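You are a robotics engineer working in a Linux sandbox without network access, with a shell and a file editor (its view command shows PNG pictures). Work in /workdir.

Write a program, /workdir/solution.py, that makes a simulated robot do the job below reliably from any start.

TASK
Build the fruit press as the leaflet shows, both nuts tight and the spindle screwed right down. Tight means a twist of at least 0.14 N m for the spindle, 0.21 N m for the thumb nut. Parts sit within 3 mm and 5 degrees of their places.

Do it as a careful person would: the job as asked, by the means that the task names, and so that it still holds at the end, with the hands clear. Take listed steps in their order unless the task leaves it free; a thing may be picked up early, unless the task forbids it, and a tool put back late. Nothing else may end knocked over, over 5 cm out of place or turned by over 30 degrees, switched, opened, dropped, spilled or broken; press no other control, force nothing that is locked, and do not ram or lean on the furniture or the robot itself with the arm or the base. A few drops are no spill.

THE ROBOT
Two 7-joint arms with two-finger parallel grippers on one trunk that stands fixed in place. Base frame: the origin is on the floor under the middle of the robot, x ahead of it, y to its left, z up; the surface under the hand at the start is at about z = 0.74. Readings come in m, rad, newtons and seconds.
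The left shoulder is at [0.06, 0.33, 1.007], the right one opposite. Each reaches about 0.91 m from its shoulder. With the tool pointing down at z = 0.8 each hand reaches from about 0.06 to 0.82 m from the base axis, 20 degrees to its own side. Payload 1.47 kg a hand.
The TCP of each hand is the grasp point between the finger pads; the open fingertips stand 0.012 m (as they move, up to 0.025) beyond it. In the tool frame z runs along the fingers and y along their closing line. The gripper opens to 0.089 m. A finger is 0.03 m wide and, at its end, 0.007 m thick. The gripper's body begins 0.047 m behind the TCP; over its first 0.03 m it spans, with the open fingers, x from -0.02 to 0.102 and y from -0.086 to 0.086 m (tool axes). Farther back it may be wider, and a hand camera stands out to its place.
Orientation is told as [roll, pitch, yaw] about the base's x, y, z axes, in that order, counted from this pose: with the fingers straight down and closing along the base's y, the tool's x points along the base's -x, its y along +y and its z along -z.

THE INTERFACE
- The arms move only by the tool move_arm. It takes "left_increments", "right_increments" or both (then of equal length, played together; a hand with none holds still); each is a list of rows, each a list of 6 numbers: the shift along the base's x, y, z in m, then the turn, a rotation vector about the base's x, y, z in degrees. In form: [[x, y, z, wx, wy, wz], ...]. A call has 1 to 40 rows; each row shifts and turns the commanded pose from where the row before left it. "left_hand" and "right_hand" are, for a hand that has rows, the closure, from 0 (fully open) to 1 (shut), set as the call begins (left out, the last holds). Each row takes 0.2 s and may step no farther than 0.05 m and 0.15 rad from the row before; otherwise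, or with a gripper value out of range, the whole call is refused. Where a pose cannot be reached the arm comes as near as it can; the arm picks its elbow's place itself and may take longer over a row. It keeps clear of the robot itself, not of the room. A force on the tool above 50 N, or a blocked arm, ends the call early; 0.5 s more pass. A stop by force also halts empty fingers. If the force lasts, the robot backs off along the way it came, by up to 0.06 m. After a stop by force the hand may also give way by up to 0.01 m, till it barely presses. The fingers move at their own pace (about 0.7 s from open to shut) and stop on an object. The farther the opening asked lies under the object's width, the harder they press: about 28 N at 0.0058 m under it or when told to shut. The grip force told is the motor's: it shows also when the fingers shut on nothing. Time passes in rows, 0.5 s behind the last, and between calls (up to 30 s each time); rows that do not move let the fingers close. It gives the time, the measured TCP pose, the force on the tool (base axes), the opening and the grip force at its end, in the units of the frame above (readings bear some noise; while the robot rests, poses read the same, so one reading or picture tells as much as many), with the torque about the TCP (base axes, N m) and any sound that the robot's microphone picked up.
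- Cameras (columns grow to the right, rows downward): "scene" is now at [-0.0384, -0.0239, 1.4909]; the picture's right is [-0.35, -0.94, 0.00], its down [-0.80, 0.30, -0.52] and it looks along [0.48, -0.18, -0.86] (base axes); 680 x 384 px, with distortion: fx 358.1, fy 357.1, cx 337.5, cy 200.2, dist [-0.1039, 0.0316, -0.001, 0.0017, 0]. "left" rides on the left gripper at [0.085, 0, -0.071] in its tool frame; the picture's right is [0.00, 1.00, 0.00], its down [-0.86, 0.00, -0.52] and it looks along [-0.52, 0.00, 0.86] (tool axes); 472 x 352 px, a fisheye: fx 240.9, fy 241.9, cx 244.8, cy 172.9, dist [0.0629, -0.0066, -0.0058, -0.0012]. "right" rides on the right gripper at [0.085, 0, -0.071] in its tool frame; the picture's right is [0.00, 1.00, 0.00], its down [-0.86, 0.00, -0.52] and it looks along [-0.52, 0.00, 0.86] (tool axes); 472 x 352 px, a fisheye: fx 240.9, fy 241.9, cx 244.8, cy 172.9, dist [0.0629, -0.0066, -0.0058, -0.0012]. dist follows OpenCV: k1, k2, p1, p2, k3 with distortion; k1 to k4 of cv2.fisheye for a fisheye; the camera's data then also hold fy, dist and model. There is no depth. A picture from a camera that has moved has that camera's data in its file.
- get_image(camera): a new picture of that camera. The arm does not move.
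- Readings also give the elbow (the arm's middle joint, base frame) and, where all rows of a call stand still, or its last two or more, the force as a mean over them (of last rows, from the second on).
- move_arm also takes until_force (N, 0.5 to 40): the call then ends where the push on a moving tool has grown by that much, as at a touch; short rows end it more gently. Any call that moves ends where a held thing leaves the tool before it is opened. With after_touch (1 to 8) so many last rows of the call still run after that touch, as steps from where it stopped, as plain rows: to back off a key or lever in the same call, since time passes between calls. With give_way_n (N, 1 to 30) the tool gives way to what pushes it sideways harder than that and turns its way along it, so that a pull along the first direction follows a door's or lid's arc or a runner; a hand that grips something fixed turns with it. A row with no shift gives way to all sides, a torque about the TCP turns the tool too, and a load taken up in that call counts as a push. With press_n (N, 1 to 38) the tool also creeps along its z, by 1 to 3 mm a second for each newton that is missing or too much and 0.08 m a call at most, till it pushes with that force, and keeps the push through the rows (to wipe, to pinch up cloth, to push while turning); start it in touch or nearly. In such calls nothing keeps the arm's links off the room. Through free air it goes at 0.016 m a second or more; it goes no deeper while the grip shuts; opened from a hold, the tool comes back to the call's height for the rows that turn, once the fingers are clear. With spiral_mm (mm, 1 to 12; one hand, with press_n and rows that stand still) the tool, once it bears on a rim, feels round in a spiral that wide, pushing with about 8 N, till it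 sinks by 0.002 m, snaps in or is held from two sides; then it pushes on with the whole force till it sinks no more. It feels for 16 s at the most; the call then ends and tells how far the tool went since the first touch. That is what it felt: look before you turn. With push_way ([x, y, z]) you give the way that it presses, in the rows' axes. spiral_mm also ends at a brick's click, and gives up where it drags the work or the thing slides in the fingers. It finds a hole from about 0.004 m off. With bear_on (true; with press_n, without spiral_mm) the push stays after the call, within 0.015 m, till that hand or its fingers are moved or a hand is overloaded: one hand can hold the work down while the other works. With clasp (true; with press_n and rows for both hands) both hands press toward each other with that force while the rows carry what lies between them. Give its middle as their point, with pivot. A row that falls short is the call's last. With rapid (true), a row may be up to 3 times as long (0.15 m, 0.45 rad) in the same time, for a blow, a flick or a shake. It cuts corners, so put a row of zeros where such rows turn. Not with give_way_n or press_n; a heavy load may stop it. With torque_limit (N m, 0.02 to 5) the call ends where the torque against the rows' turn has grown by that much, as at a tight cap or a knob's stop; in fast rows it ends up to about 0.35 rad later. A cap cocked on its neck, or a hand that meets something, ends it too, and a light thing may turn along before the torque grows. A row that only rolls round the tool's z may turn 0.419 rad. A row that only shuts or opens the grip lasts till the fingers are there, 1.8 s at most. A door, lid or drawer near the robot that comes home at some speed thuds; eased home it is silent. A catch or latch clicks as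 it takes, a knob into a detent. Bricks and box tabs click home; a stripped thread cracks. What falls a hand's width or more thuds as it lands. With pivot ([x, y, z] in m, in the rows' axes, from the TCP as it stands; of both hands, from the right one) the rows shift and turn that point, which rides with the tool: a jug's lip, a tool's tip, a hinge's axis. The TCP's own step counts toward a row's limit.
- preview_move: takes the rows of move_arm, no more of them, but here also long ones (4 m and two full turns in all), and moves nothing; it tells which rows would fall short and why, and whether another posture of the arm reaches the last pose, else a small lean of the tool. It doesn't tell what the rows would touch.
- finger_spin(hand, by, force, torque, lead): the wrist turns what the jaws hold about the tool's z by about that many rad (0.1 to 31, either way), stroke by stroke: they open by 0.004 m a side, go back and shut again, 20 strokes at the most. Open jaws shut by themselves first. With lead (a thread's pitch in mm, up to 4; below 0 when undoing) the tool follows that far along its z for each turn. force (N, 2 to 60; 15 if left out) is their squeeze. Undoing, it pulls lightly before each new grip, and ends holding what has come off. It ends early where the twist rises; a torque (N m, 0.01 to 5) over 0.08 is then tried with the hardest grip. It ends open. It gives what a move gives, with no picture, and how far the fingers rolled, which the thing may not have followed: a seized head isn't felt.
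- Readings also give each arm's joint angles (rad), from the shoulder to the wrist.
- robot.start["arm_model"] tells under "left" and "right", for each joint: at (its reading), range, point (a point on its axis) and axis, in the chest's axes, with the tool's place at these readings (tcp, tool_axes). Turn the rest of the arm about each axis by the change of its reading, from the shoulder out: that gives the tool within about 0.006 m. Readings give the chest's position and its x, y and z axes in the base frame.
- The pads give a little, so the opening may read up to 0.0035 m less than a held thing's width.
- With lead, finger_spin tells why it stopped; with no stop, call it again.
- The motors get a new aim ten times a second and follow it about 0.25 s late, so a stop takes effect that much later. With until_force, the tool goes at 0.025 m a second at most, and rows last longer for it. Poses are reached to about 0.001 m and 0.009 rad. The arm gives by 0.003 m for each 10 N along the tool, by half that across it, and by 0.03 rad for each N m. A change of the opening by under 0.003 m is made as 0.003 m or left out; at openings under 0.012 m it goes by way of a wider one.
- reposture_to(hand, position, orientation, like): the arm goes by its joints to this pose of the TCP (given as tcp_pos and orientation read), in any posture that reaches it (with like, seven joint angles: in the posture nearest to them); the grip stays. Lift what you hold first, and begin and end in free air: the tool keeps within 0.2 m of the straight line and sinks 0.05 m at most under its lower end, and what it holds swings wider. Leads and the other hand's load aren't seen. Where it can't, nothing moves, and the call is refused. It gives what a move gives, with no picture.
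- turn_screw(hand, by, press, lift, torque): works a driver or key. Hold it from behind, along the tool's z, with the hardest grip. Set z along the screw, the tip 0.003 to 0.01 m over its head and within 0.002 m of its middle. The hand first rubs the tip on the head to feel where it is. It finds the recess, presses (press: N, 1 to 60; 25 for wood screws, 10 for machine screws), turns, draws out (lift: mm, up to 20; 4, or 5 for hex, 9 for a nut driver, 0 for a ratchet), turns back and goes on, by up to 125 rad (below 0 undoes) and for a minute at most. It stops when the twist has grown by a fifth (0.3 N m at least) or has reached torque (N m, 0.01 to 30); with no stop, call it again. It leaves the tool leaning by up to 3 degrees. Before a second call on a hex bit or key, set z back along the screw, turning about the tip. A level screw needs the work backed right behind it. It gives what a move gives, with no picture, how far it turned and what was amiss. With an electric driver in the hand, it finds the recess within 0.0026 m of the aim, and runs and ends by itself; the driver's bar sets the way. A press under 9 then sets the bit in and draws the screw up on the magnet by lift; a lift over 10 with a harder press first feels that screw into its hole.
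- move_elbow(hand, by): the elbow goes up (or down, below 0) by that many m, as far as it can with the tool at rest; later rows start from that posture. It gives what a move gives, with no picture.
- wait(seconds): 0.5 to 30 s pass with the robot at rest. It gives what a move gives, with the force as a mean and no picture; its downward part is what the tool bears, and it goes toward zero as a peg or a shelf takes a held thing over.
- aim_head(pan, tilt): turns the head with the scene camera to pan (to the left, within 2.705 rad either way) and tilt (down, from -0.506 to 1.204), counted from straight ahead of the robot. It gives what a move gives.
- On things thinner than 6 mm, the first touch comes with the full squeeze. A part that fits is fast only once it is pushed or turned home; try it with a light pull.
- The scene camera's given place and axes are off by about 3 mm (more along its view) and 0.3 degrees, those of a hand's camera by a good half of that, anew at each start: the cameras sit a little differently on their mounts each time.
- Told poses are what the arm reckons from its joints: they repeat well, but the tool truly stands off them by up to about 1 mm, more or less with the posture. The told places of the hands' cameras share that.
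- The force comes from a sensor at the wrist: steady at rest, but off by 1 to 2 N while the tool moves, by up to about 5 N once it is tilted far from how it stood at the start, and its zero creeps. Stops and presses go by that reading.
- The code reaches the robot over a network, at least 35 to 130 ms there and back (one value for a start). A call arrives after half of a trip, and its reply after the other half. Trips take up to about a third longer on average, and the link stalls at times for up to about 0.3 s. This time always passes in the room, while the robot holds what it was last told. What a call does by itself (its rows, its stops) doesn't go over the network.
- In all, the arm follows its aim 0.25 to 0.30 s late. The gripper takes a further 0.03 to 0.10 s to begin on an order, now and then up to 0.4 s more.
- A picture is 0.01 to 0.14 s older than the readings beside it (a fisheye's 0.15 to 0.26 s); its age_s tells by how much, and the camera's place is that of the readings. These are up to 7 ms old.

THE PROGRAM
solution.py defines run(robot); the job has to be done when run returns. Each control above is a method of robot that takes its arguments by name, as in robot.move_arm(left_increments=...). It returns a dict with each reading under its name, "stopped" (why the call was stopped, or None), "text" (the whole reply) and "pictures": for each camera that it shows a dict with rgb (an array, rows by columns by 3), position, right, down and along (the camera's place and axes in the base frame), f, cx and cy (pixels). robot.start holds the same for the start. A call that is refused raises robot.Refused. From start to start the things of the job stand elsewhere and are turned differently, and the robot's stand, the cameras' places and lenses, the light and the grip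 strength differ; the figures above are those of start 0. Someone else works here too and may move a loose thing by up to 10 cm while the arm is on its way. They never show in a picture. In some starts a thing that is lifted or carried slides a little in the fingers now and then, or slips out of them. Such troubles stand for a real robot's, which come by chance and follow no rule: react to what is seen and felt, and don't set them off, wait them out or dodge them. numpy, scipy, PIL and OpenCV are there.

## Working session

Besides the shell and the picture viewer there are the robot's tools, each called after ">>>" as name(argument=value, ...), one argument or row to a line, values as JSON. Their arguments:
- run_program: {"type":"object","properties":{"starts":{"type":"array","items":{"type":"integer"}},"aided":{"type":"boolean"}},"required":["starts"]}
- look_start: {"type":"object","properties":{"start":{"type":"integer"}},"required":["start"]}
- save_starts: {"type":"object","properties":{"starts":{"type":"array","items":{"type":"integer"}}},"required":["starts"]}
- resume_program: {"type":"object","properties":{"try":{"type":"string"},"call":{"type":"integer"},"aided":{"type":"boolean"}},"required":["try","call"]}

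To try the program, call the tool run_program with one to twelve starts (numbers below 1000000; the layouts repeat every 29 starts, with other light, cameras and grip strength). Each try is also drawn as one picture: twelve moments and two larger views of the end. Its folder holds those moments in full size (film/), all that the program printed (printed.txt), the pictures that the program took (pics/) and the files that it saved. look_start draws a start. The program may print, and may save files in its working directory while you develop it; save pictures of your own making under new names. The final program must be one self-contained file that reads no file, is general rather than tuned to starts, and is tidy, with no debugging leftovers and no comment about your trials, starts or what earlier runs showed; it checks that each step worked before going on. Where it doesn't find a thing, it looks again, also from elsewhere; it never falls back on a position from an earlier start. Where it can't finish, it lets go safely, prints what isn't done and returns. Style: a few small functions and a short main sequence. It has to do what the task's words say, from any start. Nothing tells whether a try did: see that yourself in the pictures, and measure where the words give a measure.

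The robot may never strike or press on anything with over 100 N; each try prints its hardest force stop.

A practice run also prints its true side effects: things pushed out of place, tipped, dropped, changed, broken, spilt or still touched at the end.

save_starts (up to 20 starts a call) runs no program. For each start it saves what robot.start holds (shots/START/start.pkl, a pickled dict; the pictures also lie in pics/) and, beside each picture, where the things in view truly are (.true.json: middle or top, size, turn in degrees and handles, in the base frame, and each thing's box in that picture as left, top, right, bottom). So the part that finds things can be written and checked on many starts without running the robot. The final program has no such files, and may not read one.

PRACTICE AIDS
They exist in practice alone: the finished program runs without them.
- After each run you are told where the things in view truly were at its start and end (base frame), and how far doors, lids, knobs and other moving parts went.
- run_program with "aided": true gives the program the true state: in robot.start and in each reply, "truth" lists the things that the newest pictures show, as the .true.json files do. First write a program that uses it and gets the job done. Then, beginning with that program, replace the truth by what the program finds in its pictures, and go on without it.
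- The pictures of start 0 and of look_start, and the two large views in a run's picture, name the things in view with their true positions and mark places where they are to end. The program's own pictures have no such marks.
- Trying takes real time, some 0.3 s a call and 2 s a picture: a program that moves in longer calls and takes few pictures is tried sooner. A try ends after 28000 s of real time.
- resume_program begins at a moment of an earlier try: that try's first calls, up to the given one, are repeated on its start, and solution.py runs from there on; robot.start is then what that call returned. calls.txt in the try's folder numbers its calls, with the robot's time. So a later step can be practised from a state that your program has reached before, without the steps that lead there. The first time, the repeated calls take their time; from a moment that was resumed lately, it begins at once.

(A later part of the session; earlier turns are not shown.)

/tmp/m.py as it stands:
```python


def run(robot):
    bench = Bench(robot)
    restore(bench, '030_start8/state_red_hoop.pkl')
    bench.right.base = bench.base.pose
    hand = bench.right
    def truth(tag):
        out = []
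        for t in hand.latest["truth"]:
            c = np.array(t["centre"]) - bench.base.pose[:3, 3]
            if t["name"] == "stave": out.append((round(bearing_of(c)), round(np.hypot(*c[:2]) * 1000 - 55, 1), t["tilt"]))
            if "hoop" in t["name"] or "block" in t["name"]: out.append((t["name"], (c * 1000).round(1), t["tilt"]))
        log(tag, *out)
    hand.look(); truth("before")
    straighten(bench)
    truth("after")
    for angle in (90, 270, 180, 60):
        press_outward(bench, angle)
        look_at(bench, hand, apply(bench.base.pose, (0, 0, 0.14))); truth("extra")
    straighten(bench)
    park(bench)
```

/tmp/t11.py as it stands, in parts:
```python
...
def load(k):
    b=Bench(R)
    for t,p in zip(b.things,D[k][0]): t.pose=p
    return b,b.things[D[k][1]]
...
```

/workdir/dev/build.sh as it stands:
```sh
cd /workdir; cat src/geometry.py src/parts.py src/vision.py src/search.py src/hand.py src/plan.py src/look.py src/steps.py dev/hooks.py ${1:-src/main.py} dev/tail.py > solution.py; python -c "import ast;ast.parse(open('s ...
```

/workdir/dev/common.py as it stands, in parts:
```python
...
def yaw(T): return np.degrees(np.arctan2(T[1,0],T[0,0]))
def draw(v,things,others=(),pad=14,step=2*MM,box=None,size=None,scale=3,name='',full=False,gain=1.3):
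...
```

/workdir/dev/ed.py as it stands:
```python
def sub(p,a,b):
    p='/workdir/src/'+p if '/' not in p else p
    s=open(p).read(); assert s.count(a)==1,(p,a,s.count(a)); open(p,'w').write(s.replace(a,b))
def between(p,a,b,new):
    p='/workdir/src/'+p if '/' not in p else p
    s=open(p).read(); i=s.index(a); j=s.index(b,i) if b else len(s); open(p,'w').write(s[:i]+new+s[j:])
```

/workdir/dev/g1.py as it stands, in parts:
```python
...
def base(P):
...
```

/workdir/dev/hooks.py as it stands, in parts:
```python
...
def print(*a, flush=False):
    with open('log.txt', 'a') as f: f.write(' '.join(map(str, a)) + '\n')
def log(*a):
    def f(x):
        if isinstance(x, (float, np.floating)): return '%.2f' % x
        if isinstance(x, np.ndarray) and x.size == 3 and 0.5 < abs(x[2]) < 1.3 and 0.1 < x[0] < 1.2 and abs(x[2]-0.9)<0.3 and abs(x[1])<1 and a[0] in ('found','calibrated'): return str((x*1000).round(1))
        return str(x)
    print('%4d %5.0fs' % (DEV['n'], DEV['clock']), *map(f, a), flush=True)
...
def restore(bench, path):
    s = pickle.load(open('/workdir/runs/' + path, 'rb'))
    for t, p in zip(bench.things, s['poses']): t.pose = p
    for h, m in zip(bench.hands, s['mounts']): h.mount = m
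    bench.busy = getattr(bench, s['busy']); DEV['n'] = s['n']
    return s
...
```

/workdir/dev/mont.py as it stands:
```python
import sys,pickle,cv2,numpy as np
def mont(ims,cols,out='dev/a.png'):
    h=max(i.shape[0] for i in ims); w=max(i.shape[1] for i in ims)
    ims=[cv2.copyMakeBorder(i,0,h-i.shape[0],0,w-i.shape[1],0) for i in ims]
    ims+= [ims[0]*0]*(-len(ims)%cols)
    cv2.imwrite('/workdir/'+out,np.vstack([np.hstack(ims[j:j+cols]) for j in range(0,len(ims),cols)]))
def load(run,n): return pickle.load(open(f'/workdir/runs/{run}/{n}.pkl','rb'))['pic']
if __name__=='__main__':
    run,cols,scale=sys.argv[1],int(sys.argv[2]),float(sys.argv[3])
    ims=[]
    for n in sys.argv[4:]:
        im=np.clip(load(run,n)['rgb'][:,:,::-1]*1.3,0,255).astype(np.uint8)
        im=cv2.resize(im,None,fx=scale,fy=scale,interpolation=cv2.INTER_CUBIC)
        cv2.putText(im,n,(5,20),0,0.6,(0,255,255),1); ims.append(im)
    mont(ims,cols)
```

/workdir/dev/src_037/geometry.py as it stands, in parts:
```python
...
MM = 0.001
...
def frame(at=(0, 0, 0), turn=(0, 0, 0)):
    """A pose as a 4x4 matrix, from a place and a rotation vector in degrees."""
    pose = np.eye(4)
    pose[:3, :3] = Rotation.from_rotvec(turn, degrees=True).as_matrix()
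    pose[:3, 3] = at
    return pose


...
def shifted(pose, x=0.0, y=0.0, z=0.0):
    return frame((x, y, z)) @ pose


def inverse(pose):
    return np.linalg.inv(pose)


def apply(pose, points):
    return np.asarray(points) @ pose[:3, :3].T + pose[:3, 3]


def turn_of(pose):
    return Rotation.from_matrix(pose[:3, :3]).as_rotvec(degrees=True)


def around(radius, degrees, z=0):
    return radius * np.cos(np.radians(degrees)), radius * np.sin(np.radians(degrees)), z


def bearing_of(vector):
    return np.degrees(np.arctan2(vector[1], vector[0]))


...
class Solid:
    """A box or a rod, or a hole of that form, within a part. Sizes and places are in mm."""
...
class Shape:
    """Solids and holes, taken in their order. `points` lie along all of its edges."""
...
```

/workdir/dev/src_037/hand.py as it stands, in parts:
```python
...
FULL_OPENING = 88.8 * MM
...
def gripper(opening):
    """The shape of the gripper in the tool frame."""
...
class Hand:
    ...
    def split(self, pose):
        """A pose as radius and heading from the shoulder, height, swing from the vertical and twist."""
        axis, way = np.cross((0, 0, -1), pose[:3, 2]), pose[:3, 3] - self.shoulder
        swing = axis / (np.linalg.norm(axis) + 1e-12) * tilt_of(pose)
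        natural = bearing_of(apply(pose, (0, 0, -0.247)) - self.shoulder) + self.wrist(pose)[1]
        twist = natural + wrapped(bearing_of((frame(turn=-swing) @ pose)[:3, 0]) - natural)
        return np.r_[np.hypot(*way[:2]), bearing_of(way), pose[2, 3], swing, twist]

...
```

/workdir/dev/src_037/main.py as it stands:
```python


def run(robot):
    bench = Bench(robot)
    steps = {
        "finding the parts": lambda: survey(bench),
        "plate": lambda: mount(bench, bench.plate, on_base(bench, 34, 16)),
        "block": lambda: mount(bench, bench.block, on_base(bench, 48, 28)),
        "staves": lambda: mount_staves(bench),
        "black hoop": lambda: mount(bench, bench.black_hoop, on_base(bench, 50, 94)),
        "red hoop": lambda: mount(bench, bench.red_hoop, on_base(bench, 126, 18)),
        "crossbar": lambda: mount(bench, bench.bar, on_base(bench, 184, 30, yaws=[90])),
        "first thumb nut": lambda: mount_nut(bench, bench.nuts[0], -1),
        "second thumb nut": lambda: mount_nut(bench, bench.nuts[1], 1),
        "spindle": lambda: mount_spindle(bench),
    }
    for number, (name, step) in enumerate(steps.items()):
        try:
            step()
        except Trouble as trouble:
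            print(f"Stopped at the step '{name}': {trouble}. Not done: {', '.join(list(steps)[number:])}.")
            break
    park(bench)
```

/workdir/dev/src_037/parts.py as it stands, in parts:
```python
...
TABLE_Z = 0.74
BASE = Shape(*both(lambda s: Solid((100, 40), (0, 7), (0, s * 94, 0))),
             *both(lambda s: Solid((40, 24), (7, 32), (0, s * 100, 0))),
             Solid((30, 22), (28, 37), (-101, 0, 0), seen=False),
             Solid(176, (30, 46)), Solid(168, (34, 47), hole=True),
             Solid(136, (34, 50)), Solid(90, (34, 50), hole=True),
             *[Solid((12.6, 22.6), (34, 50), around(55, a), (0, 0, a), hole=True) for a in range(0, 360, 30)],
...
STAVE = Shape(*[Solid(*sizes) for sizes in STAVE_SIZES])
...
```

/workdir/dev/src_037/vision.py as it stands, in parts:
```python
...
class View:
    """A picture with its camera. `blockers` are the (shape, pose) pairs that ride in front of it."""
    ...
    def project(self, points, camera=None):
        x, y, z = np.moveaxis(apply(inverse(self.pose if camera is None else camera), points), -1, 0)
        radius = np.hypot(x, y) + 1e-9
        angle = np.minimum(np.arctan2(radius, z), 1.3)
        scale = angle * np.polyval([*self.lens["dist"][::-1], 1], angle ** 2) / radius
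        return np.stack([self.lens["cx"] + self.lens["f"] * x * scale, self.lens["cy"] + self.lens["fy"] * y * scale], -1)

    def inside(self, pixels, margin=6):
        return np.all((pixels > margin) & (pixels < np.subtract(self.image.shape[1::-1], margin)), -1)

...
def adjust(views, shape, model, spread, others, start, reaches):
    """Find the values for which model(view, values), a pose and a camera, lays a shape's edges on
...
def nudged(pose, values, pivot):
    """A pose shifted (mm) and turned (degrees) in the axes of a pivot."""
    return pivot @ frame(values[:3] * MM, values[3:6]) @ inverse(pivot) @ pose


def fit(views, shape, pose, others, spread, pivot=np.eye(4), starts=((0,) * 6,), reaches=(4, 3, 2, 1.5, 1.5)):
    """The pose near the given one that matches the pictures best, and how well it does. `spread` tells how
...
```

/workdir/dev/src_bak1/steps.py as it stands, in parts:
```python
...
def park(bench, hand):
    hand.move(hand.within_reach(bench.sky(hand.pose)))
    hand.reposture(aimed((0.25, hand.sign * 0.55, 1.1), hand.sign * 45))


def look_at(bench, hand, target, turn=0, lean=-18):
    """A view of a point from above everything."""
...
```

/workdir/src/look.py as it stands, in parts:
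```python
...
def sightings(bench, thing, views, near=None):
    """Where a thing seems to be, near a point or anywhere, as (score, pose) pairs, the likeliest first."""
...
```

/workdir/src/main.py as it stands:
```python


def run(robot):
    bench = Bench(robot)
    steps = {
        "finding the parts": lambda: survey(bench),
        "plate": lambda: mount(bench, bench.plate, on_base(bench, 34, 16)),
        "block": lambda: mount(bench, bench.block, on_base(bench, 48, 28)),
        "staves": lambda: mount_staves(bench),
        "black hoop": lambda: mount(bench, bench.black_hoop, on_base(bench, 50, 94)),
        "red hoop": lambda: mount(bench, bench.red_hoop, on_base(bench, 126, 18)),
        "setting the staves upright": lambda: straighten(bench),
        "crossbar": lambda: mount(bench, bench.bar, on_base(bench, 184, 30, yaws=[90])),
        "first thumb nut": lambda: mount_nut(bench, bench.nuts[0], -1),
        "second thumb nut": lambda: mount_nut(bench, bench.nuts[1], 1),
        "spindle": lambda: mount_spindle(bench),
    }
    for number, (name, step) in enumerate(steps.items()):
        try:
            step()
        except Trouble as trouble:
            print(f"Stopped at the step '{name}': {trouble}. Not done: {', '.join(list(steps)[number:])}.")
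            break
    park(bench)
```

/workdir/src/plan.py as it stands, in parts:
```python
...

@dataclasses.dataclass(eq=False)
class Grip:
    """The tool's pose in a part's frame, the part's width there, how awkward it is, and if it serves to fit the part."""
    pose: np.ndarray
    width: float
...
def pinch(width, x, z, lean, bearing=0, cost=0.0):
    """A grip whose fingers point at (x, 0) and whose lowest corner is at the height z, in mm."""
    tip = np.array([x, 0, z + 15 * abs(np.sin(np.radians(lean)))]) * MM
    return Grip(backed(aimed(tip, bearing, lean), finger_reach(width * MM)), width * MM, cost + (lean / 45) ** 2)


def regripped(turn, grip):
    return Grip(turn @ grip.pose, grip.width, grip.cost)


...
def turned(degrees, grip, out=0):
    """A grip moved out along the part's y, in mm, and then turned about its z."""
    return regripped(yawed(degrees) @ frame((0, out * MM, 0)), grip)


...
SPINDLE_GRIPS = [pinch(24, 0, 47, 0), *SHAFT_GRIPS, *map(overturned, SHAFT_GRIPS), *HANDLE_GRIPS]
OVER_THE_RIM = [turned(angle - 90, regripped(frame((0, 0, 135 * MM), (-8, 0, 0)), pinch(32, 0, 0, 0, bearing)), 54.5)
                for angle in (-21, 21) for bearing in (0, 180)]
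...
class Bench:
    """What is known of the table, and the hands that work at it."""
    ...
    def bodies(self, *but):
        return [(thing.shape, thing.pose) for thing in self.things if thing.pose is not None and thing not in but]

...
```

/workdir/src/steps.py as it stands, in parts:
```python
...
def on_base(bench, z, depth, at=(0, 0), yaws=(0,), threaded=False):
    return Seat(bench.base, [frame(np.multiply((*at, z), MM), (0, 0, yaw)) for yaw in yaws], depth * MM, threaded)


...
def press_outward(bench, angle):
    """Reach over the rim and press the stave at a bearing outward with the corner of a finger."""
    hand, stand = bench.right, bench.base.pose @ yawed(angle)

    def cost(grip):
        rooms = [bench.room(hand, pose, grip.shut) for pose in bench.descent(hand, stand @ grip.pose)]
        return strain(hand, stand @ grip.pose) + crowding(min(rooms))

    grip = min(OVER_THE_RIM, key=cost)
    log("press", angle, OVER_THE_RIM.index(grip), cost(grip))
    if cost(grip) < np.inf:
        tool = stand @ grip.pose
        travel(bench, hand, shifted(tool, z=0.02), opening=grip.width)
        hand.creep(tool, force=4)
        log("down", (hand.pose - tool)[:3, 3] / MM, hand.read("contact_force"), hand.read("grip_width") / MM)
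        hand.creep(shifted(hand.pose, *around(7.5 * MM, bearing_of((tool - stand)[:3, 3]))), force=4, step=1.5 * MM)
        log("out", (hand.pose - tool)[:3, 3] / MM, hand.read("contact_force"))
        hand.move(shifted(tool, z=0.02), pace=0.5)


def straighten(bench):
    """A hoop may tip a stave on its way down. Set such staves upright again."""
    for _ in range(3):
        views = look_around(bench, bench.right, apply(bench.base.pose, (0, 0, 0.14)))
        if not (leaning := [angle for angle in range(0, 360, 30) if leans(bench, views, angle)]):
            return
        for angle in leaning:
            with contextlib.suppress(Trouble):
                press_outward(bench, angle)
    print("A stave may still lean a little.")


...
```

```bash
cd /workdir; cat runs/039_start8/log.txt | sed 's/np.float64//g'
```

```text
 522     0s before (117, (0.3), 0) (-119, (-3.1), 0) (30, (1.9), 0) (3, (-0.7), 3) (148, (-2.0), 0) (-56, (-0.3), 0) (88, (1.5), 1) (-88, (-1.4), 0) (178, (-2.2), 0) (-150, (-3.5), 0) (-27, (0.5), 0) (59, (1.6), 1) ('black hoop', array([ 1.2,  2.4, 59.3]), 0) ('red top hoop', array([  2.2,   0.4, 137.3]), 0) ('pressing block', array([  2.2,   2.4, 114.3]), 0)
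 528   851s lean 0 0.62 [-3.18  0.15 -0.  ]
 528   851s lean 30 0.63 [-0.34  0.08 -0.05]
 528   851s lean 60 0.66 [-0.65 -0.05  0.  ]
 528   851s lean 90 0.44 [ 0.13  0.08 -0.  ]
 528   851s lean 120 0.45 [-0.14 -0.08 -0.01]
 528   851s lean 150 0.49 [-0.07  0.09 -0.02]
 528   851s lean 180 0.47 [ 0.73 -0.1  -0.03]
 528   851s lean 210 0.60 [-0.14  0.15 -0.03]
 528   851s lean 240 0.65 [-0.26 -0.01 -0.02]
 528   851s lean 270 0.70 [-0.18  0.01 -0.  ]
 528   851s lean 300 0.74 [ 0.03 -0.09  0.03]
 528   851s lean 330 0.70 [-0.12  0.03 -0.  ]
 528   851s press 0 1 1.55
 531   862s down [ 0.01 -0.63  0.03] [-0.5  0.2 -0.4] 31.60
 532   864s out [ 7.61 -3.13  0.43] [-0.7  0.2 -0.3]
 541   878s lean 0 0.68 [-0.19  0.21  0.03]
 541   878s lean 30 0.66 [-0.12  0.05  0.01]
 541   878s lean 60 0.65 [0.12 0.05 0.04]
 541   878s lean 90 0.36 [ 0.11  0.08 -0.  ]
 541   878s lean 120 0.38 [-1.17 -0.1   0.01]
 541   878s lean 150 0.42 [-2.42  0.02  0.03]
 541   878s lean 180 0.47 [-2.24  0.03 -0.04]
 541   878s lean 210 0.50 [-1.34  0.02  0.01]
 541   878s lean 240 0.60 [-0.17  0.15 -0.05]
 541   878s lean 270 0.75 [-0.32  0.06  0.04]
 541   878s lean 300 0.68 [-0.05 -0.14  0.03]
 541   878s lean 330 0.61 [-0.24 -0.01 -0.02]
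 541   878s press 150 0 1.54
 544   890s down [0.42 0.05 0.13] [-0.5  0.3 -0.4] 31.60
 545   892s out [-4.58  6.45  0.03] [-0.3  0.  -0.3]
 546   893s press 180 0 1.54
 551   904s down [ 0.08 -0.22  0.23] [-0.3  0.4 -0.6] 31.60
 552   906s out [-6.72  3.38  0.03] [ 0.1  0.  -0.4]
 559   916s lean 0 0.63 [-3.52  0.05  0.03]
 559   916s lean 30 0.66 [ 0.23 -0.08 -0.01]
 559   916s lean 60 0.55 [-0.63 -0.02 -0.02]
 559   916s lean 90 0.60 [-0.89 -0.01  0.  ]
 559   916s lean 120 0.55 [-0.26 -0.05 -0.  ]
 559   916s lean 150 0.56 [ 0.27  0.15 -0.02]
 559   916s lean 180 0.54 [ 0.88 -0.02 -0.01]
 559   916s lean 210 0.61 [-0.    0.21 -0.01]
 559   916s lean 240 0.59 [-0.13  0.03 -0.01]
 559   916s lean 270 0.76 [-0.07 -0.09  0.03]
 559   916s lean 300 0.81 [ 0.08 -0.12  0.02]
 559   916s lean 330 0.74 [-0.18  0.    0.01]
 559   916s press 0 1 1.55
 562   928s down [0.01 1.07 0.13] [-0.3  0.3 -0.2] 32.10
 563   930s out [ 7.41 -2.63  0.13] [-0.5  0.3 -0.3]
A stave may still lean a little.
 564   931s after (117, (-0.6), 1) (-119, (-3.1), 0) (30, (1.9), 0) (2, (1.3), 1) (147, (-2.8), 2) (-56, (-0.3), 0) (88, (0.5), 1) (-88, (-1.4), 0) (178, (-4.2), 3) (-150, (-4.3), 1) (-27, (0.5), 0) (59, (1.6), 0) ('black hoop', array([ 1.2,  2.4, 59.3]), 0) ('red top hoop', array([  6.2,   0.4, 137.3]), 0) ('pressing block', array([  0.2,   2.4, 114.3]), 0)
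 564   931s press 90 2 1.54
 567   940s down [ 0.11  0.22 -0.37] [-0.4  0.2 -0.4] 32.10
 568   942s out [-2.89  6.92 -0.27] [-0.5  0.  -0.7]
 571   945s extra (117, (0.3), 0) (-119, (-3.1), 0) (30, (1.9), 0) (3, (0.3), 3) (147, (-0.6), 0) (-56, (-0.3), 0) (88, (1.5), 0) (-88, (-1.4), 0) (178, (-2.2), 1) (-149, (-2.9), 0) (-27, (0.5), 0) (59, (2.9), 0) ('black hoop', array([ 1.2,  2.4, 59.3]), 0) ('red top hoop', array([  2.2,   0.4, 137.3]), 0) ('pressing block', array([  0.2,   2.4, 114.3]), 0)
 571   945s press 270 3 1.54
 574   952s down [ 0.38 -0.27  0.23] [-0.2  0.3 -0.1] 32.10
 575   954s out [ 3.08 -7.27  0.63] [-0.5  0.5 -0.5]
 578   957s extra (117, (0.3), 0) (-119, (-3.1), 0) (30, (1.9), 0) (3, (0.3), 3) (147, (-0.6), 0) (-56, (-0.3), 0) (88, (1.5), 0) (-88, (-1.4), 0) (178, (-2.2), 1) (-149, (-2.9), 0) (-27, (0.5), 0) (59, (2.9), 0) ('black hoop', array([ 1.2,  2.4, 59.3]), 0) ('red top hoop', array([  2.2,   0.4, 137.3]), 0) ('pressing block', array([  0.2,   2.4, 114.3]), 0)
 578   957s press 180 0 1.54
 581   965s down [ 0.28  0.68 -0.17] [-0.5  0.6 -0.3] 31.60
 582   967s out [-6.82  3.08  0.73] [ 0.1  0.1 -0.2]
 585   971s extra (117, (0.3), 0) (-119, (-3.1), 0) (30, (3.2), 0) (3, (0.3), 3) (147, (-0.6), 0) (-56, (-0.3), 0) (88, (1.5), 1) (-88, (-1.4), 0) (178, (-2.2), 0) (-149, (-2.9), 0) (-27, (0.5), 0) (59, (1.6), 0) ('black hoop', array([ 1.2,  2.4, 59.3]), 0) ('red top hoop', array([  2.2,   0.4, 137.3]), 0) ('pressing block', array([  0.2,   2.4, 114.3]), 0)
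 585   971s press 60 0 1.57
 588   979s down [ 0.28  0.25 -0.27] [-0.3  0.3 -0.4] 32.10
 589   981s out [6.18 5.05 0.03] [-0.5  0.4 -0.5]
 592   986s extra (117, (0.3), 0) (-119, (-3.1), 0) (30, (3.2), 0) (3, (0.3), 3) (147, (-0.6), 0) (-56, (-0.3), 0) (88, (1.5), 1) (-88, (-1.4), 0) (178, (-2.2), 0) (-149, (-2.9), 0) (-27, (0.5), 0) (59, (1.6), 0) ('black hoop', array([ 1.2,  2.4, 59.3]), 0) ('red top hoop', array([  2.2,   0.4, 137.3]), 0) ('pressing block', array([  2.2,   3.4, 114.3]), 0)
 598   994s lean 0 0.65 [-2.83 -0.02  0.03]
 598   994s lean 30 0.67 [ 0.55 -0.09 -0.01]
 598   994s lean 60 0.60 [-0.57 -0.   -0.01]
 598   994s lean 90 0.60 [-0.84  0.06 -0.  ]
 598   994s lean 120 0.52 [-0.5   0.03 -0.01]
 598   994s lean 150 0.53 [-0.07  0.22 -0.03]
 598   994s lean 180 0.55 [ 0.55  0.1  -0.02]
 598   994s lean 210 0.64 [-0.03  0.26 -0.04]
 598   994s lean 240 0.69 [-0.04  0.06 -0.02]
 598   994s lean 270 0.72 [-0.01 -0.04  0.03]
 598   994s lean 300 0.78 [ 0.13 -0.14  0.04]
 598   994s lean 330 0.71 [ 0.03 -0.08  0.02]
 598   994s press 0 1 1.55
 601  1005s down [ 0.41 -0.03  0.33] [-0.6  0.1 -0.2] 32.10
 602  1007s out [ 7.41 -2.53  0.83] [-0.3  0.3 -0.4]
 609  1018s lean 0 0.75 [-0.65  0.17  0.  ]
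 609  1018s lean 30 0.71 [-0.01  0.05 -0.05]
 609  1018s lean 60 0.73 [-0.43  0.01  0.  ]
 609  1018s lean 90 0.38 [ 0.48  0.06 -0.01]
 609  1018s lean 120 0.40 [-1.44 -0.1   0.  ]
 609  1018s lean 150 0.55 [-1.9   0.05  0.04]
 609  1018s lean 180 0.55 [-1.68 -0.06  0.02]
 609  1018s lean 210 0.50 [-0.82 -0.11 -0.  ]
 609  1018s lean 240 0.57 [-0.17 -0.02 -0.06]
 609  1018s lean 270 0.76 [-0.16 -0.03  0.01]
 609  1018s lean 300 0.77 [-0.03 -0.07  0.  ]
 609  1018s lean 330 0.74 [-0.07  0.02 -0.02]
 609  1018s press 150 0 1.54
 612  1030s down [-0.08 -0.15  0.33] [-0.2  0.5 -0.3] 32.40
 613  1032s out [-5.08  5.45 -0.07] [-0.2 -0.1 -0.2]
 614  1033s press 180 0 1.54
 617  1041s down [0.18 0.28 0.23] [-0.3  0.2 -0.4] 32.40
 618  1043s out [-7.12  2.58  0.93] [ 0.2  0.1 -0.2]
 627  1057s lean 0 0.59 [-3.29  0.2  -0.03]
 627  1057s lean 30 0.63 [ 0.41  0.05 -0.  ]
 627  1057s lean 60 0.51 [-0.27  0.02  0.03]
 627  1057s lean 90 0.49 [0.17 0.04 0.01]
 627  1057s lean 120 0.53 [-0.11 -0.07  0.  ]
 627  1057s lean 150 0.59 [ 0.47 -0.02 -0.01]
 627  1057s lean 180 0.51 [ 1.06 -0.14  0.01]
 627  1057s lean 210 0.64 [ 0.03  0.07 -0.04]
 627  1057s lean 240 0.67 [-0.35 -0.05 -0.02]
 627  1057s lean 270 0.75 [-0.22  0.08  0.01]
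 627  1057s lean 300 0.81 [-0.   -0.06 -0.01]
 627  1057s lean 330 0.68 [-0.04  0.12  0.  ]
 627  1057s press 0 1 1.55
 632  1071s down [ 0.41  0.17 -0.17] [-0.3  0.4 -0.2] 32.10
 633  1073s out [ 7.71 -2.23  0.23] [-0.5  0.5 -0.2]
A stave may still lean a little.
```

```bash
cd /workdir; ls runs/037_start114/pics | head -30; ls runs/037_start114/pics | wc -l; cat $(ls runs/037_start114/pics/*.json | sed -n 10p); cat runs/037_start114/printed.txt runs/037_start115/printed.txt; head -20 runs/037_start114/calls.txt
```

```text
000_left.json
000_left.png
000_right.json
000_right.png
000_scene.json
000_scene.png
008_right.json
008_right.png
010_right.json
010_right.png
013_right.json
013_right.png
015_right.json
015_right.png
017_right.json
017_right.png
020_right.json
020_right.png
022_right.json
022_right.png
025_right.json
025_right.png
027_right.json
027_right.png
032_right.json
032_right.png
034_right.json
034_right.png
037_right.json
037_right.png
350
{"position": [0.4153, -0.2688, 1.0999], "right": [0.1694, -0.9855, 0.0006], "down": [-0.9607, -0.165, 0.2231], "along": [-0.2197, -0.0384, -0.9748], "f": 240.9, "cx": 244.8, "cy": 172.9, "fy": 241.9, "dist": [0.0629, -0.0066, -0.0058, -0.0012], "model": "fisheye", "age_s": 0.167}stave: it is not where it was
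crossbar: it is not where it was
thumb nut: it is not as it was left
spindle: it is not where it was
1 1.6 s move_arm
2 5.2 s reposture_to
3 6.9 s move_arm
4 10.4 s reposture_to
5 11.8 s move_arm
6 11.9 s get_image
7 13.8 s move_arm
8 13.9 s get_image
9 15.9 s move_arm
10 16.0 s get_image
11 18.1 s move_arm
12 18.1 s get_image
13 20.0 s move_arm
14 20.1 s get_image
15 22.1 s move_arm
16 22.2 s get_image
17 25.0 s move_arm
18 25.1 s get_image
19 28.0 s move_arm
20 28.1 s get_image
```

```bash
cd /workdir/dev; cat > post.py <<'E'
"""usage: post.py rundir : calibrates offline from the run's pictures and prints the staves' lean in pictures near the press"""
from common import *
from PIL import Image
CAM=np.eye(4); CAM[:3,3]=(0.085,0,-0.071); a=np.radians(31); CAM[:3,:3]=np.array([(0,1,0),(-np.cos(a),0,-np.sin(a)),(-np.sin(a),0,np.cos(a))]).T
def views_of(d,side='right'):
    out=[]
    for f in sorted(glob.glob(f'{d}/pics/*_{side}.json'),key=lambda f:int(os.path.basename(f).split('_')[0]))[1:]:
        p=json.load(open(f)); p['rgb']=np.array(Image.open(f[:-4]+'png').convert('RGB'))
        told=frame(p['position']); told[:3,:3]=Rotation.from_matrix(np.array([p[n] for n in ('right','down','along')]).T).as_matrix()
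        v=View(p,np.eye(4),[(gripper(FULL_OPENING),told@inverse(CAM))]); v.n=int(os.path.basename(f).split('_')[0]); out.append(v)
    return out
class R: start={}
def setup(d):
    V=views_of(d); b=Bench(R)
    pose=sightings(b,b.base,V[:6])[0][1]; views=V[6:12]
    pose = shifted(pose, z=TABLE_Z - pose[2, 3])
    for _ in range(2):
        mount, guess = views[0].mount, pose
        values, match = adjust(views, BASE, lambda view, v: (nudged(guess, v, guess), view.told @ nudged(mount, v[6:], np.eye(4))),
                               (5, 5, 0.7, 0, 0, 2, 2, 2, 3, 0.3, 0.3, 0.3), [], np.zeros(12), (6, 4, 3, 2, 1.5, 1.5))
        pose, mount = nudged(guess, values, guess), nudged(mount, values[6:], np.eye(4))
        for view in V: view.mount = mount
    b.base.pose=pose
    for s,a in zip(b.staves,range(0,360,30)): s.pose=pose@frame(around(55*MM,a,34*MM),(0,0,a+90))
    b.block.pose=shifted(pose,z=0.048)
    return V,b,match
if __name__=='__main__':
    d=sys.argv[1]; V,b,m=setup(d); print(d,m,b.base.pose[:3,3],yaw(b.base.pose))
    ims=[]
    for v in V[-int(sys.argv[2]):]:
        c=apply(b.base.pose,(0,0,0.14))
        if np.linalg.norm(v.pose[:3,3]-c)<0.3 and v.inside(v.project(c[None]),40)[0]:
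            lo=v.project(apply(b.base.pose,[around(0.075,a,z) for a in range(0,360,30) for z in (0.1,0.15)]))
            box=np.r_[np.maximum(lo.min(0),0),np.minimum(lo.max(0),(472,352))].astype(int)
            ims.append(draw(v,[],box=box,size=300,name=str(v.n)))
    mont(ims[:20],5)
E
python post.py ../runs/037_start114 52
```

```text
../runs/037_start114 0.7634877149491214 [ 0.4147 -0.2706  0.7383] -0.28098348550147917
```

View /workdir/dev/a.png

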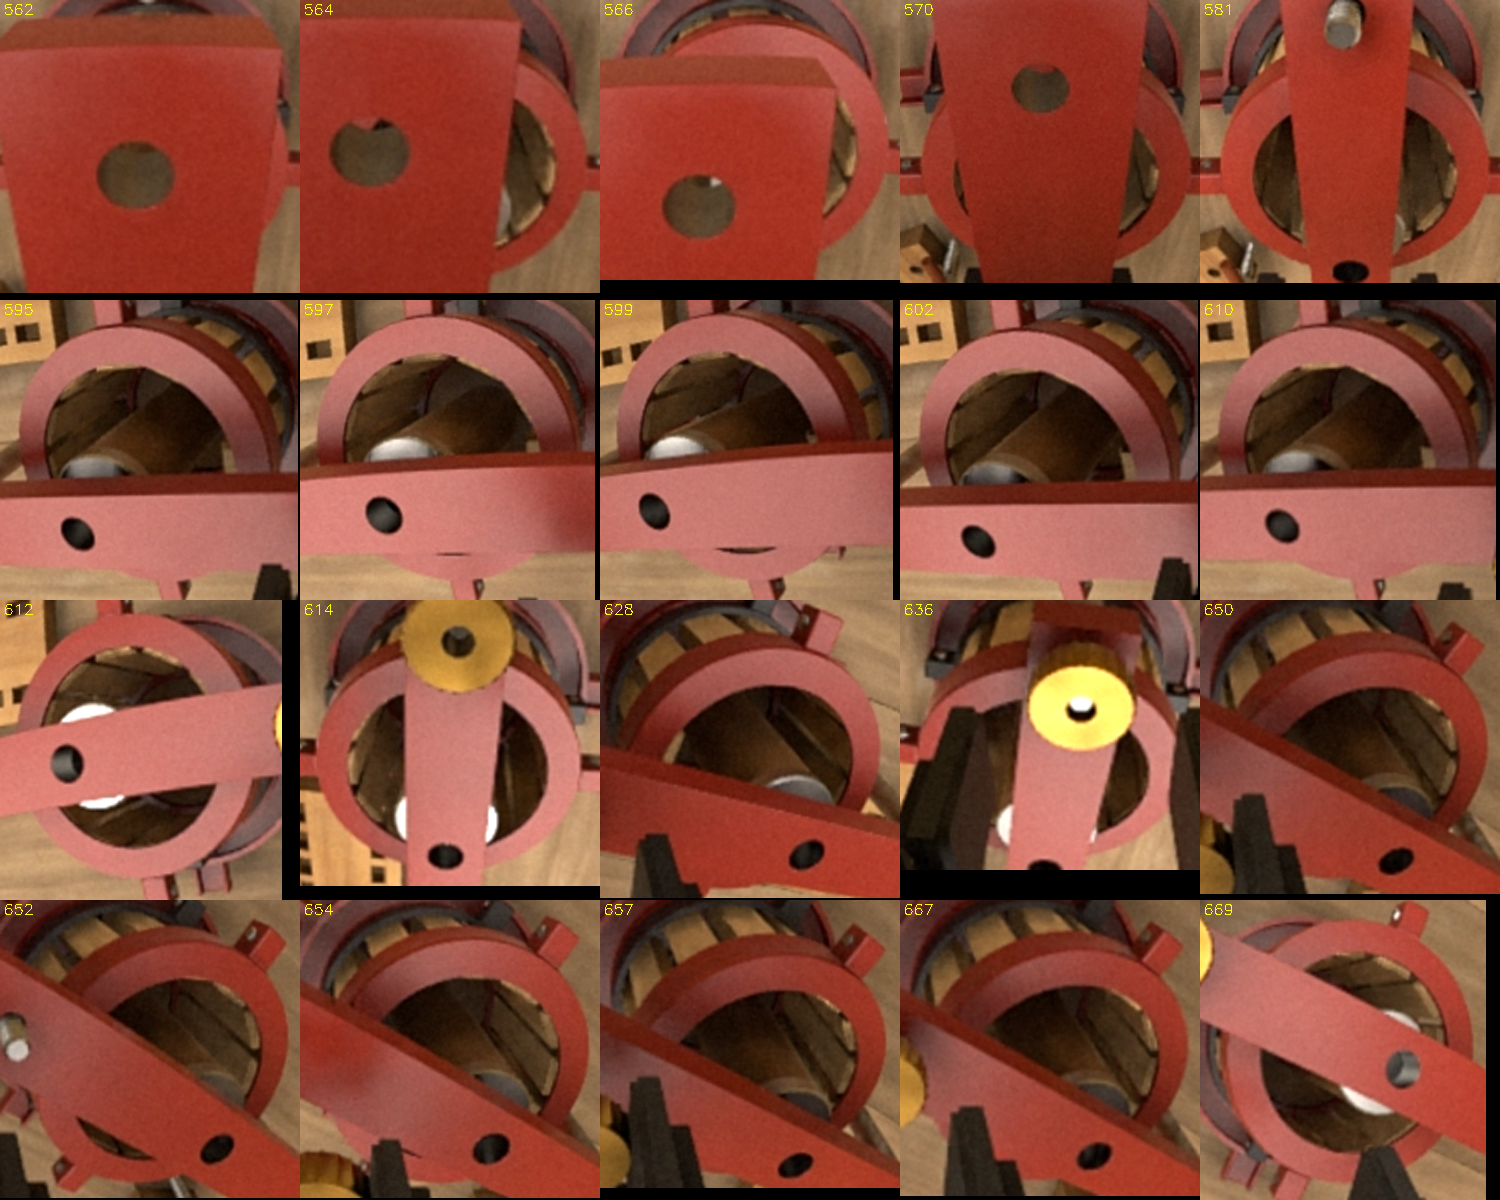

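```bash
cd /workdir/dev; cat > e7.py <<'E'
from post import *
for d,lo,hi in (('../runs/037_start114',400,565),('../runs/037_start115',400,600)):
    V,b,m=setup(d); print(d,m)
    VL=views_of(d,'left'); ims=[]
    for v in sorted(V+VL,key=lambda v:v.n):
        c=apply(b.base.pose,(0,0,0.14))
        if lo<v.n<hi and np.linalg.norm(v.pose[:3,3]-c)<0.33 and v.inside(v.project(c[None]),30)[0]:
            p=v.project(apply(b.base.pose,[around(0.075,a,z) for a in range(0,360,30) for z in (0.1,0.15)]))
            box=np.r_[np.maximum(p.min(0),0),np.minimum(p.max(0),(472,352))].astype(int)
            slot=b.staves[9].pose
            pose, match = fit([v], STAVE, slot, b.bodies(b.staves[9]), (0.2, 0.2, 0.3, 1.5, 0.2, 0.2), frame((0, 0, 9 * MM)), [(0, 0, 0, -lean, 0, 0) for lean in (0, 2, 3.5)])
            ims.append(draw(v,[(Shape(Solid((22,12),(106.9,107))),slot)],box=box,size=250,name='%d %.1f %.2f'%(v.n,turn_of(inverse(slot)@pose)[0],match)))
    mont(ims[-24:],6); os.rename('a.png','a%s.png'%d[-3:])
E
python e7.py
```

```text
../runs/037_start114 0.7634877149491214
../runs/037_start115 0.6261431049468517
```

View /workdir/dev/a114.png

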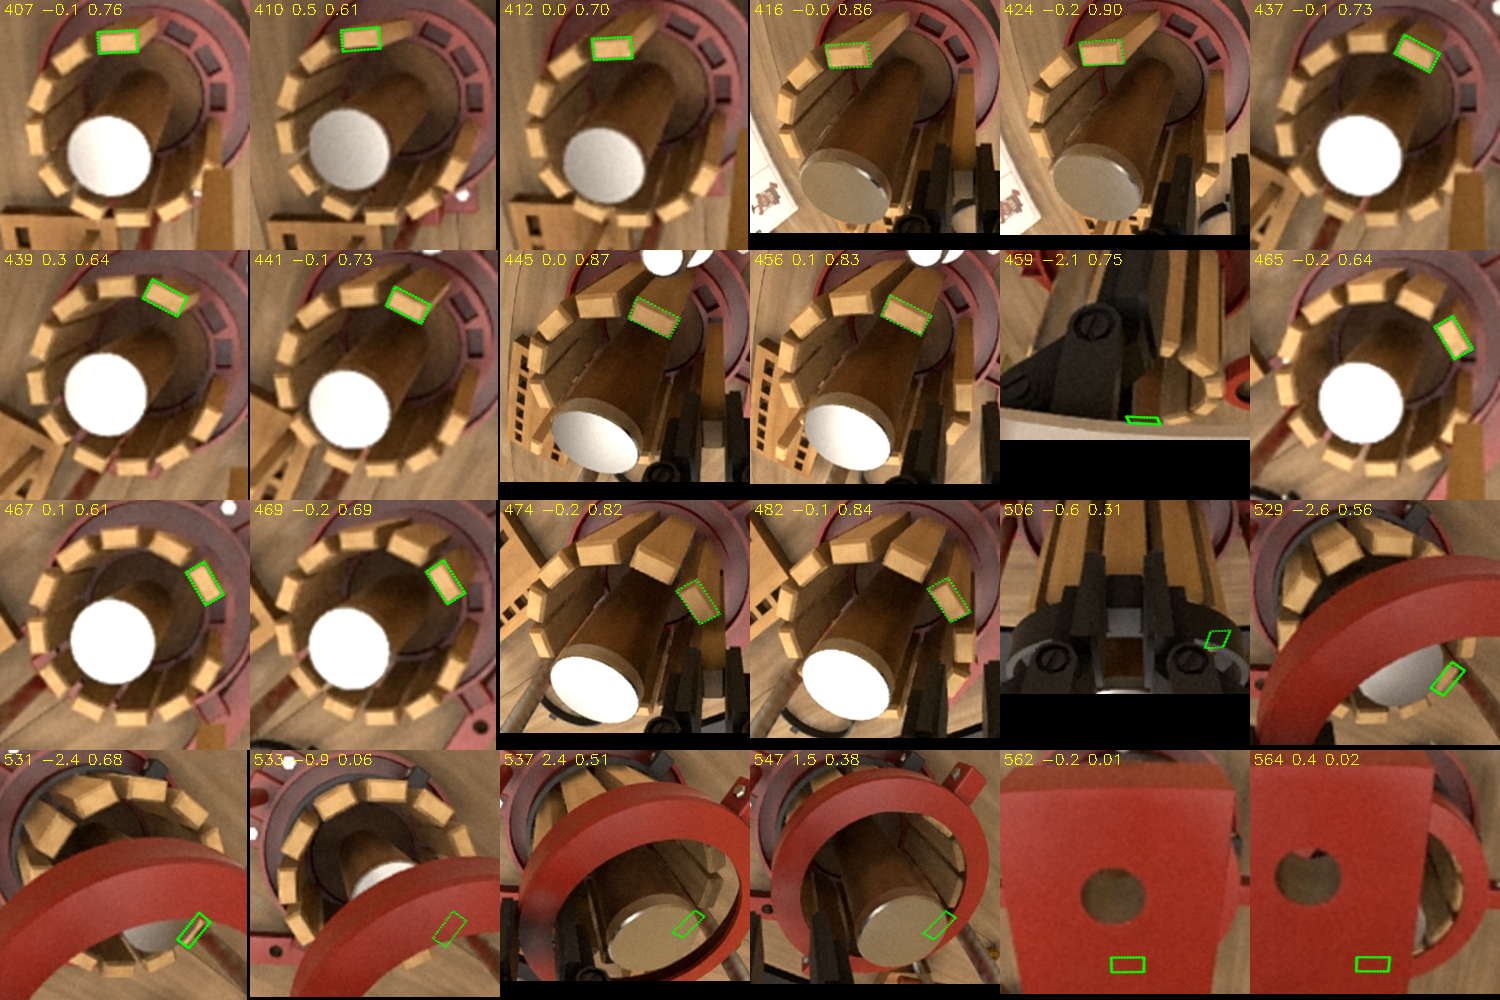

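View /workdir/dev/a115.png

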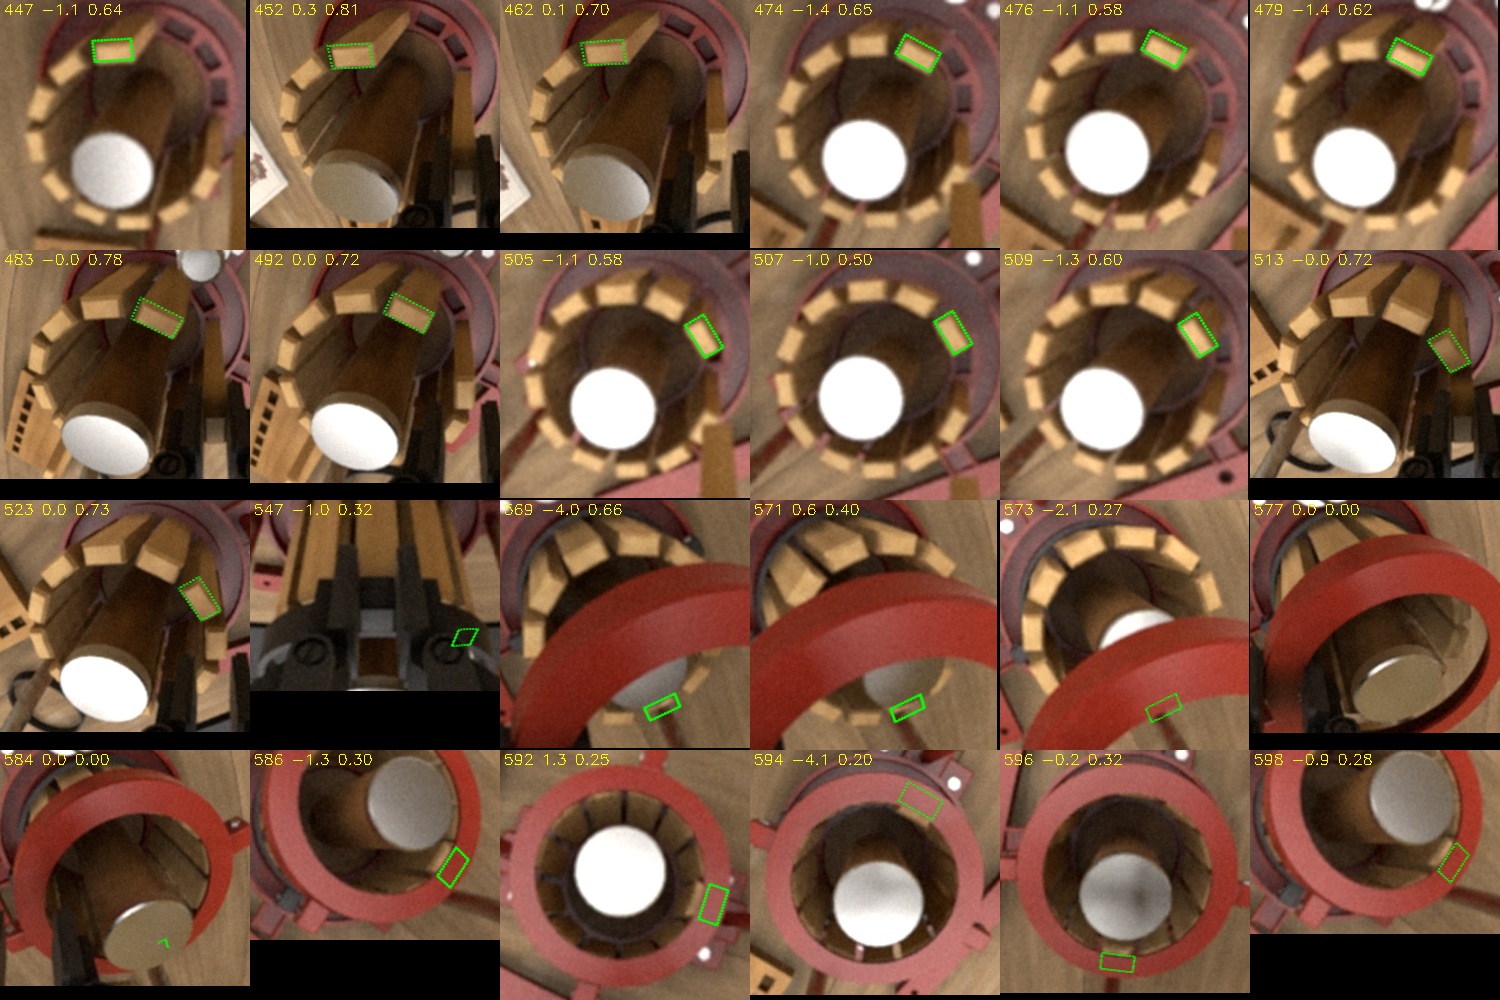

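```bash
cd /workdir; python - <<'E'
import sys; sys.path.insert(0,'dev')
from ed import *
sub('main.py','''        "setting the staves upright": lambda: straighten(bench),
''','')
sub('main.py','''        "red hoop":''','''        "setting the staves upright": lambda: straighten(bench),
        "red hoop":''')
sub('steps.py','A hoop may tip a stave on its way down.','The black hoop may tip a stave on its way down.')
sub('steps.py','Reach over the rim and press','Reach into the basket and press')
sub('steps.py','grip = min(OVER_THE_RIM','grip = min(STRADDLES')
sub('steps.py','OVER_THE_RIM.index','STRADDLES.index')
between('plan.py','OVER_THE_RIM = ','\n\n@dataclasses.dataclass(eq=False)\nclass Thing','''STRADDLES = [turned(angle - 90, regripped(frame((0, 0, 135 * MM), (-8, 0, 0)), pinch(32, 0, 0, 0, bearing)), 54.5)
             for angle in (-21, 21) for bearing in (0, 180)]
''')
E
cat > dev/t_str.py <<'E'


def run(robot):
    bench = Bench(robot)
    restore(bench, 'PATH')
    bench.right.base = bench.base.pose
    bench.left.mount = None
    hand = bench.right
    def truth(tag):
        out = []
        b = np.r_[np.round((bench.base.pose[:2, 3] - (0.415, -0.12)) / 0.05) * 0.05 + (0.415, -0.12), 0.74]
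        for t in hand.latest["truth"]:
            c = np.array(t["centre"]) - b
            if t["name"] == "stave": out.append((round(bearing_of(c) / 30) % 12 * 30, '%.1f/%d' % (np.hypot(*c[:2]) * 1000 - 55, t["tilt"])))
            if "hoop" in t["name"] and c[2] > 0.03: out.append((400, t["name"] + str((c * 1000).round(1))))
        log(tag, *('%d:%s' % o for o in sorted(out)))
    look_at(bench, hand, apply(bench.base.pose, (0, 0, 0.14))); truth("before")
    straighten(bench)
    truth("after")
    for angle in EXTRA:
        press_outward(bench, angle)
        look_at(bench, hand, apply(bench.base.pose, (0, 0, 0.14))); truth("extra")
    mount(bench, bench.red_hoop, on_base(bench, 126, 18))
    look_at(bench, hand, apply(bench.base.pose, (0, 0, 0.14))); truth("red")
    park(bench)
E
sed 's#PATH#030_start8/state_black_hoop.pkl#; s#EXTRA#(90, 270, 180, 60)#' dev/t_str.py > /tmp/m.py; sh dev/build.sh /tmp/m.py && echo built; sed -n '492,494p' runs/030_start8/calls.txt; sed -n '496,498p' runs/032_start59/calls.txt;  sed -n '492,494p' runs/032_start69/calls.txt; sed -n '461,463p' runs/032_start62/calls.txt
```

```text
built
492 797.1 s move_arm
493 798.3 s move_arm
494 798.4 s get_image
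496 851.6 s move_arm
497 852.8 s move_arm
498 852.8 s get_image
492 894.9 s move_arm
493 896.1 s move_arm
494 896.1 s get_image
461 786.4 s move_arm
462 787.6 s move_arm
463 787.6 s get_image
```

>>> resume_program(
  try="030_start8",
  call=493,
  aided=true,
)

```text
start 8: the program ran to its end; ended at 949 s after 81 calls; force stops 0; side effects: none; picture: runs/040_start8/film.png
truly, at the start (base frame, m): stave middle [0.608, 0.104, 0.801], turned -104.0 degrees; stave middle [0.67, 0.054, 0.801], turned -104.0 degrees; stave middle [0.583, 0.005, 0.801], turned -104.0 degrees; stave middle [0.653, -0.012, 0.801], turned -104.0 degrees; stave middle [0.687, 0.119, 0.801], turned -104.0 degrees; stave middle [0.592, 0.038, 0.801], turned -104.0 degrees; stave middle [0.645, -0.045, 0.801], turned -104.0 degrees; stave middle [0.575, -0.028, 0.801], turned -104.0 degrees; stave middle [0.678, 0.086, 0.801], turned -104.0 degrees; stave middle [0.617, 0.137, 0.801], turned -104.0 degrees; stave middle [0.661, 0.021, 0.801], turned -104.0 degrees; stave middle [0.6, 0.071, 0.801], turned -104.0 degrees; black hoop middle [0.412, 0.172, 0.749], turned 90.0 degrees; red top hoop middle [0.656, -0.306, 0.75], turned 98.0 degrees; pressing plate middle [0.549, -0.689, 0.761], turned -158.0 degrees; pressing block middle [0.375, -0.659, 0.806], turned -1.0 degrees
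truly, at the end (base frame, m): stave middle [0.488, -0.122, 0.829], turned -149.0 degrees; stave middle [0.488, -0.217, 0.829], turned 150.0 degrees; stave middle [0.563, -0.142, 0.829], turned 120.0 degrees; stave middle [0.57, -0.169, 0.829], turned -90.0 degrees; stave middle [0.468, -0.143, 0.829], turned 60.0 degrees; stave middle [0.543, -0.217, 0.829], turned -148.0 degrees; stave middle [0.515, -0.116, 0.829], turned 0.0 degrees; stave middle [0.515, -0.225, 0.829], turned 1.0 degrees; stave middle [0.461, -0.17, 0.829], turned 90.0 degrees; stave middle [0.468, -0.197, 0.829], turned -61.0 degrees; stave middle [0.562, -0.197, 0.829], turned -121.0 degrees; stave middle [0.543, -0.122, 0.829], turned 150.0 degrees; black hoop middle [0.514, -0.169, 0.799], turned 179.0 degrees; red top hoop middle [0.515, -0.171, 0.877], turned -180.0 degrees; pressing plate middle [0.515, -0.17, 0.795], turned -112.0 degrees; pressing block middle [0.515, -0.17, 0.854], turned 55.0 degrees
```

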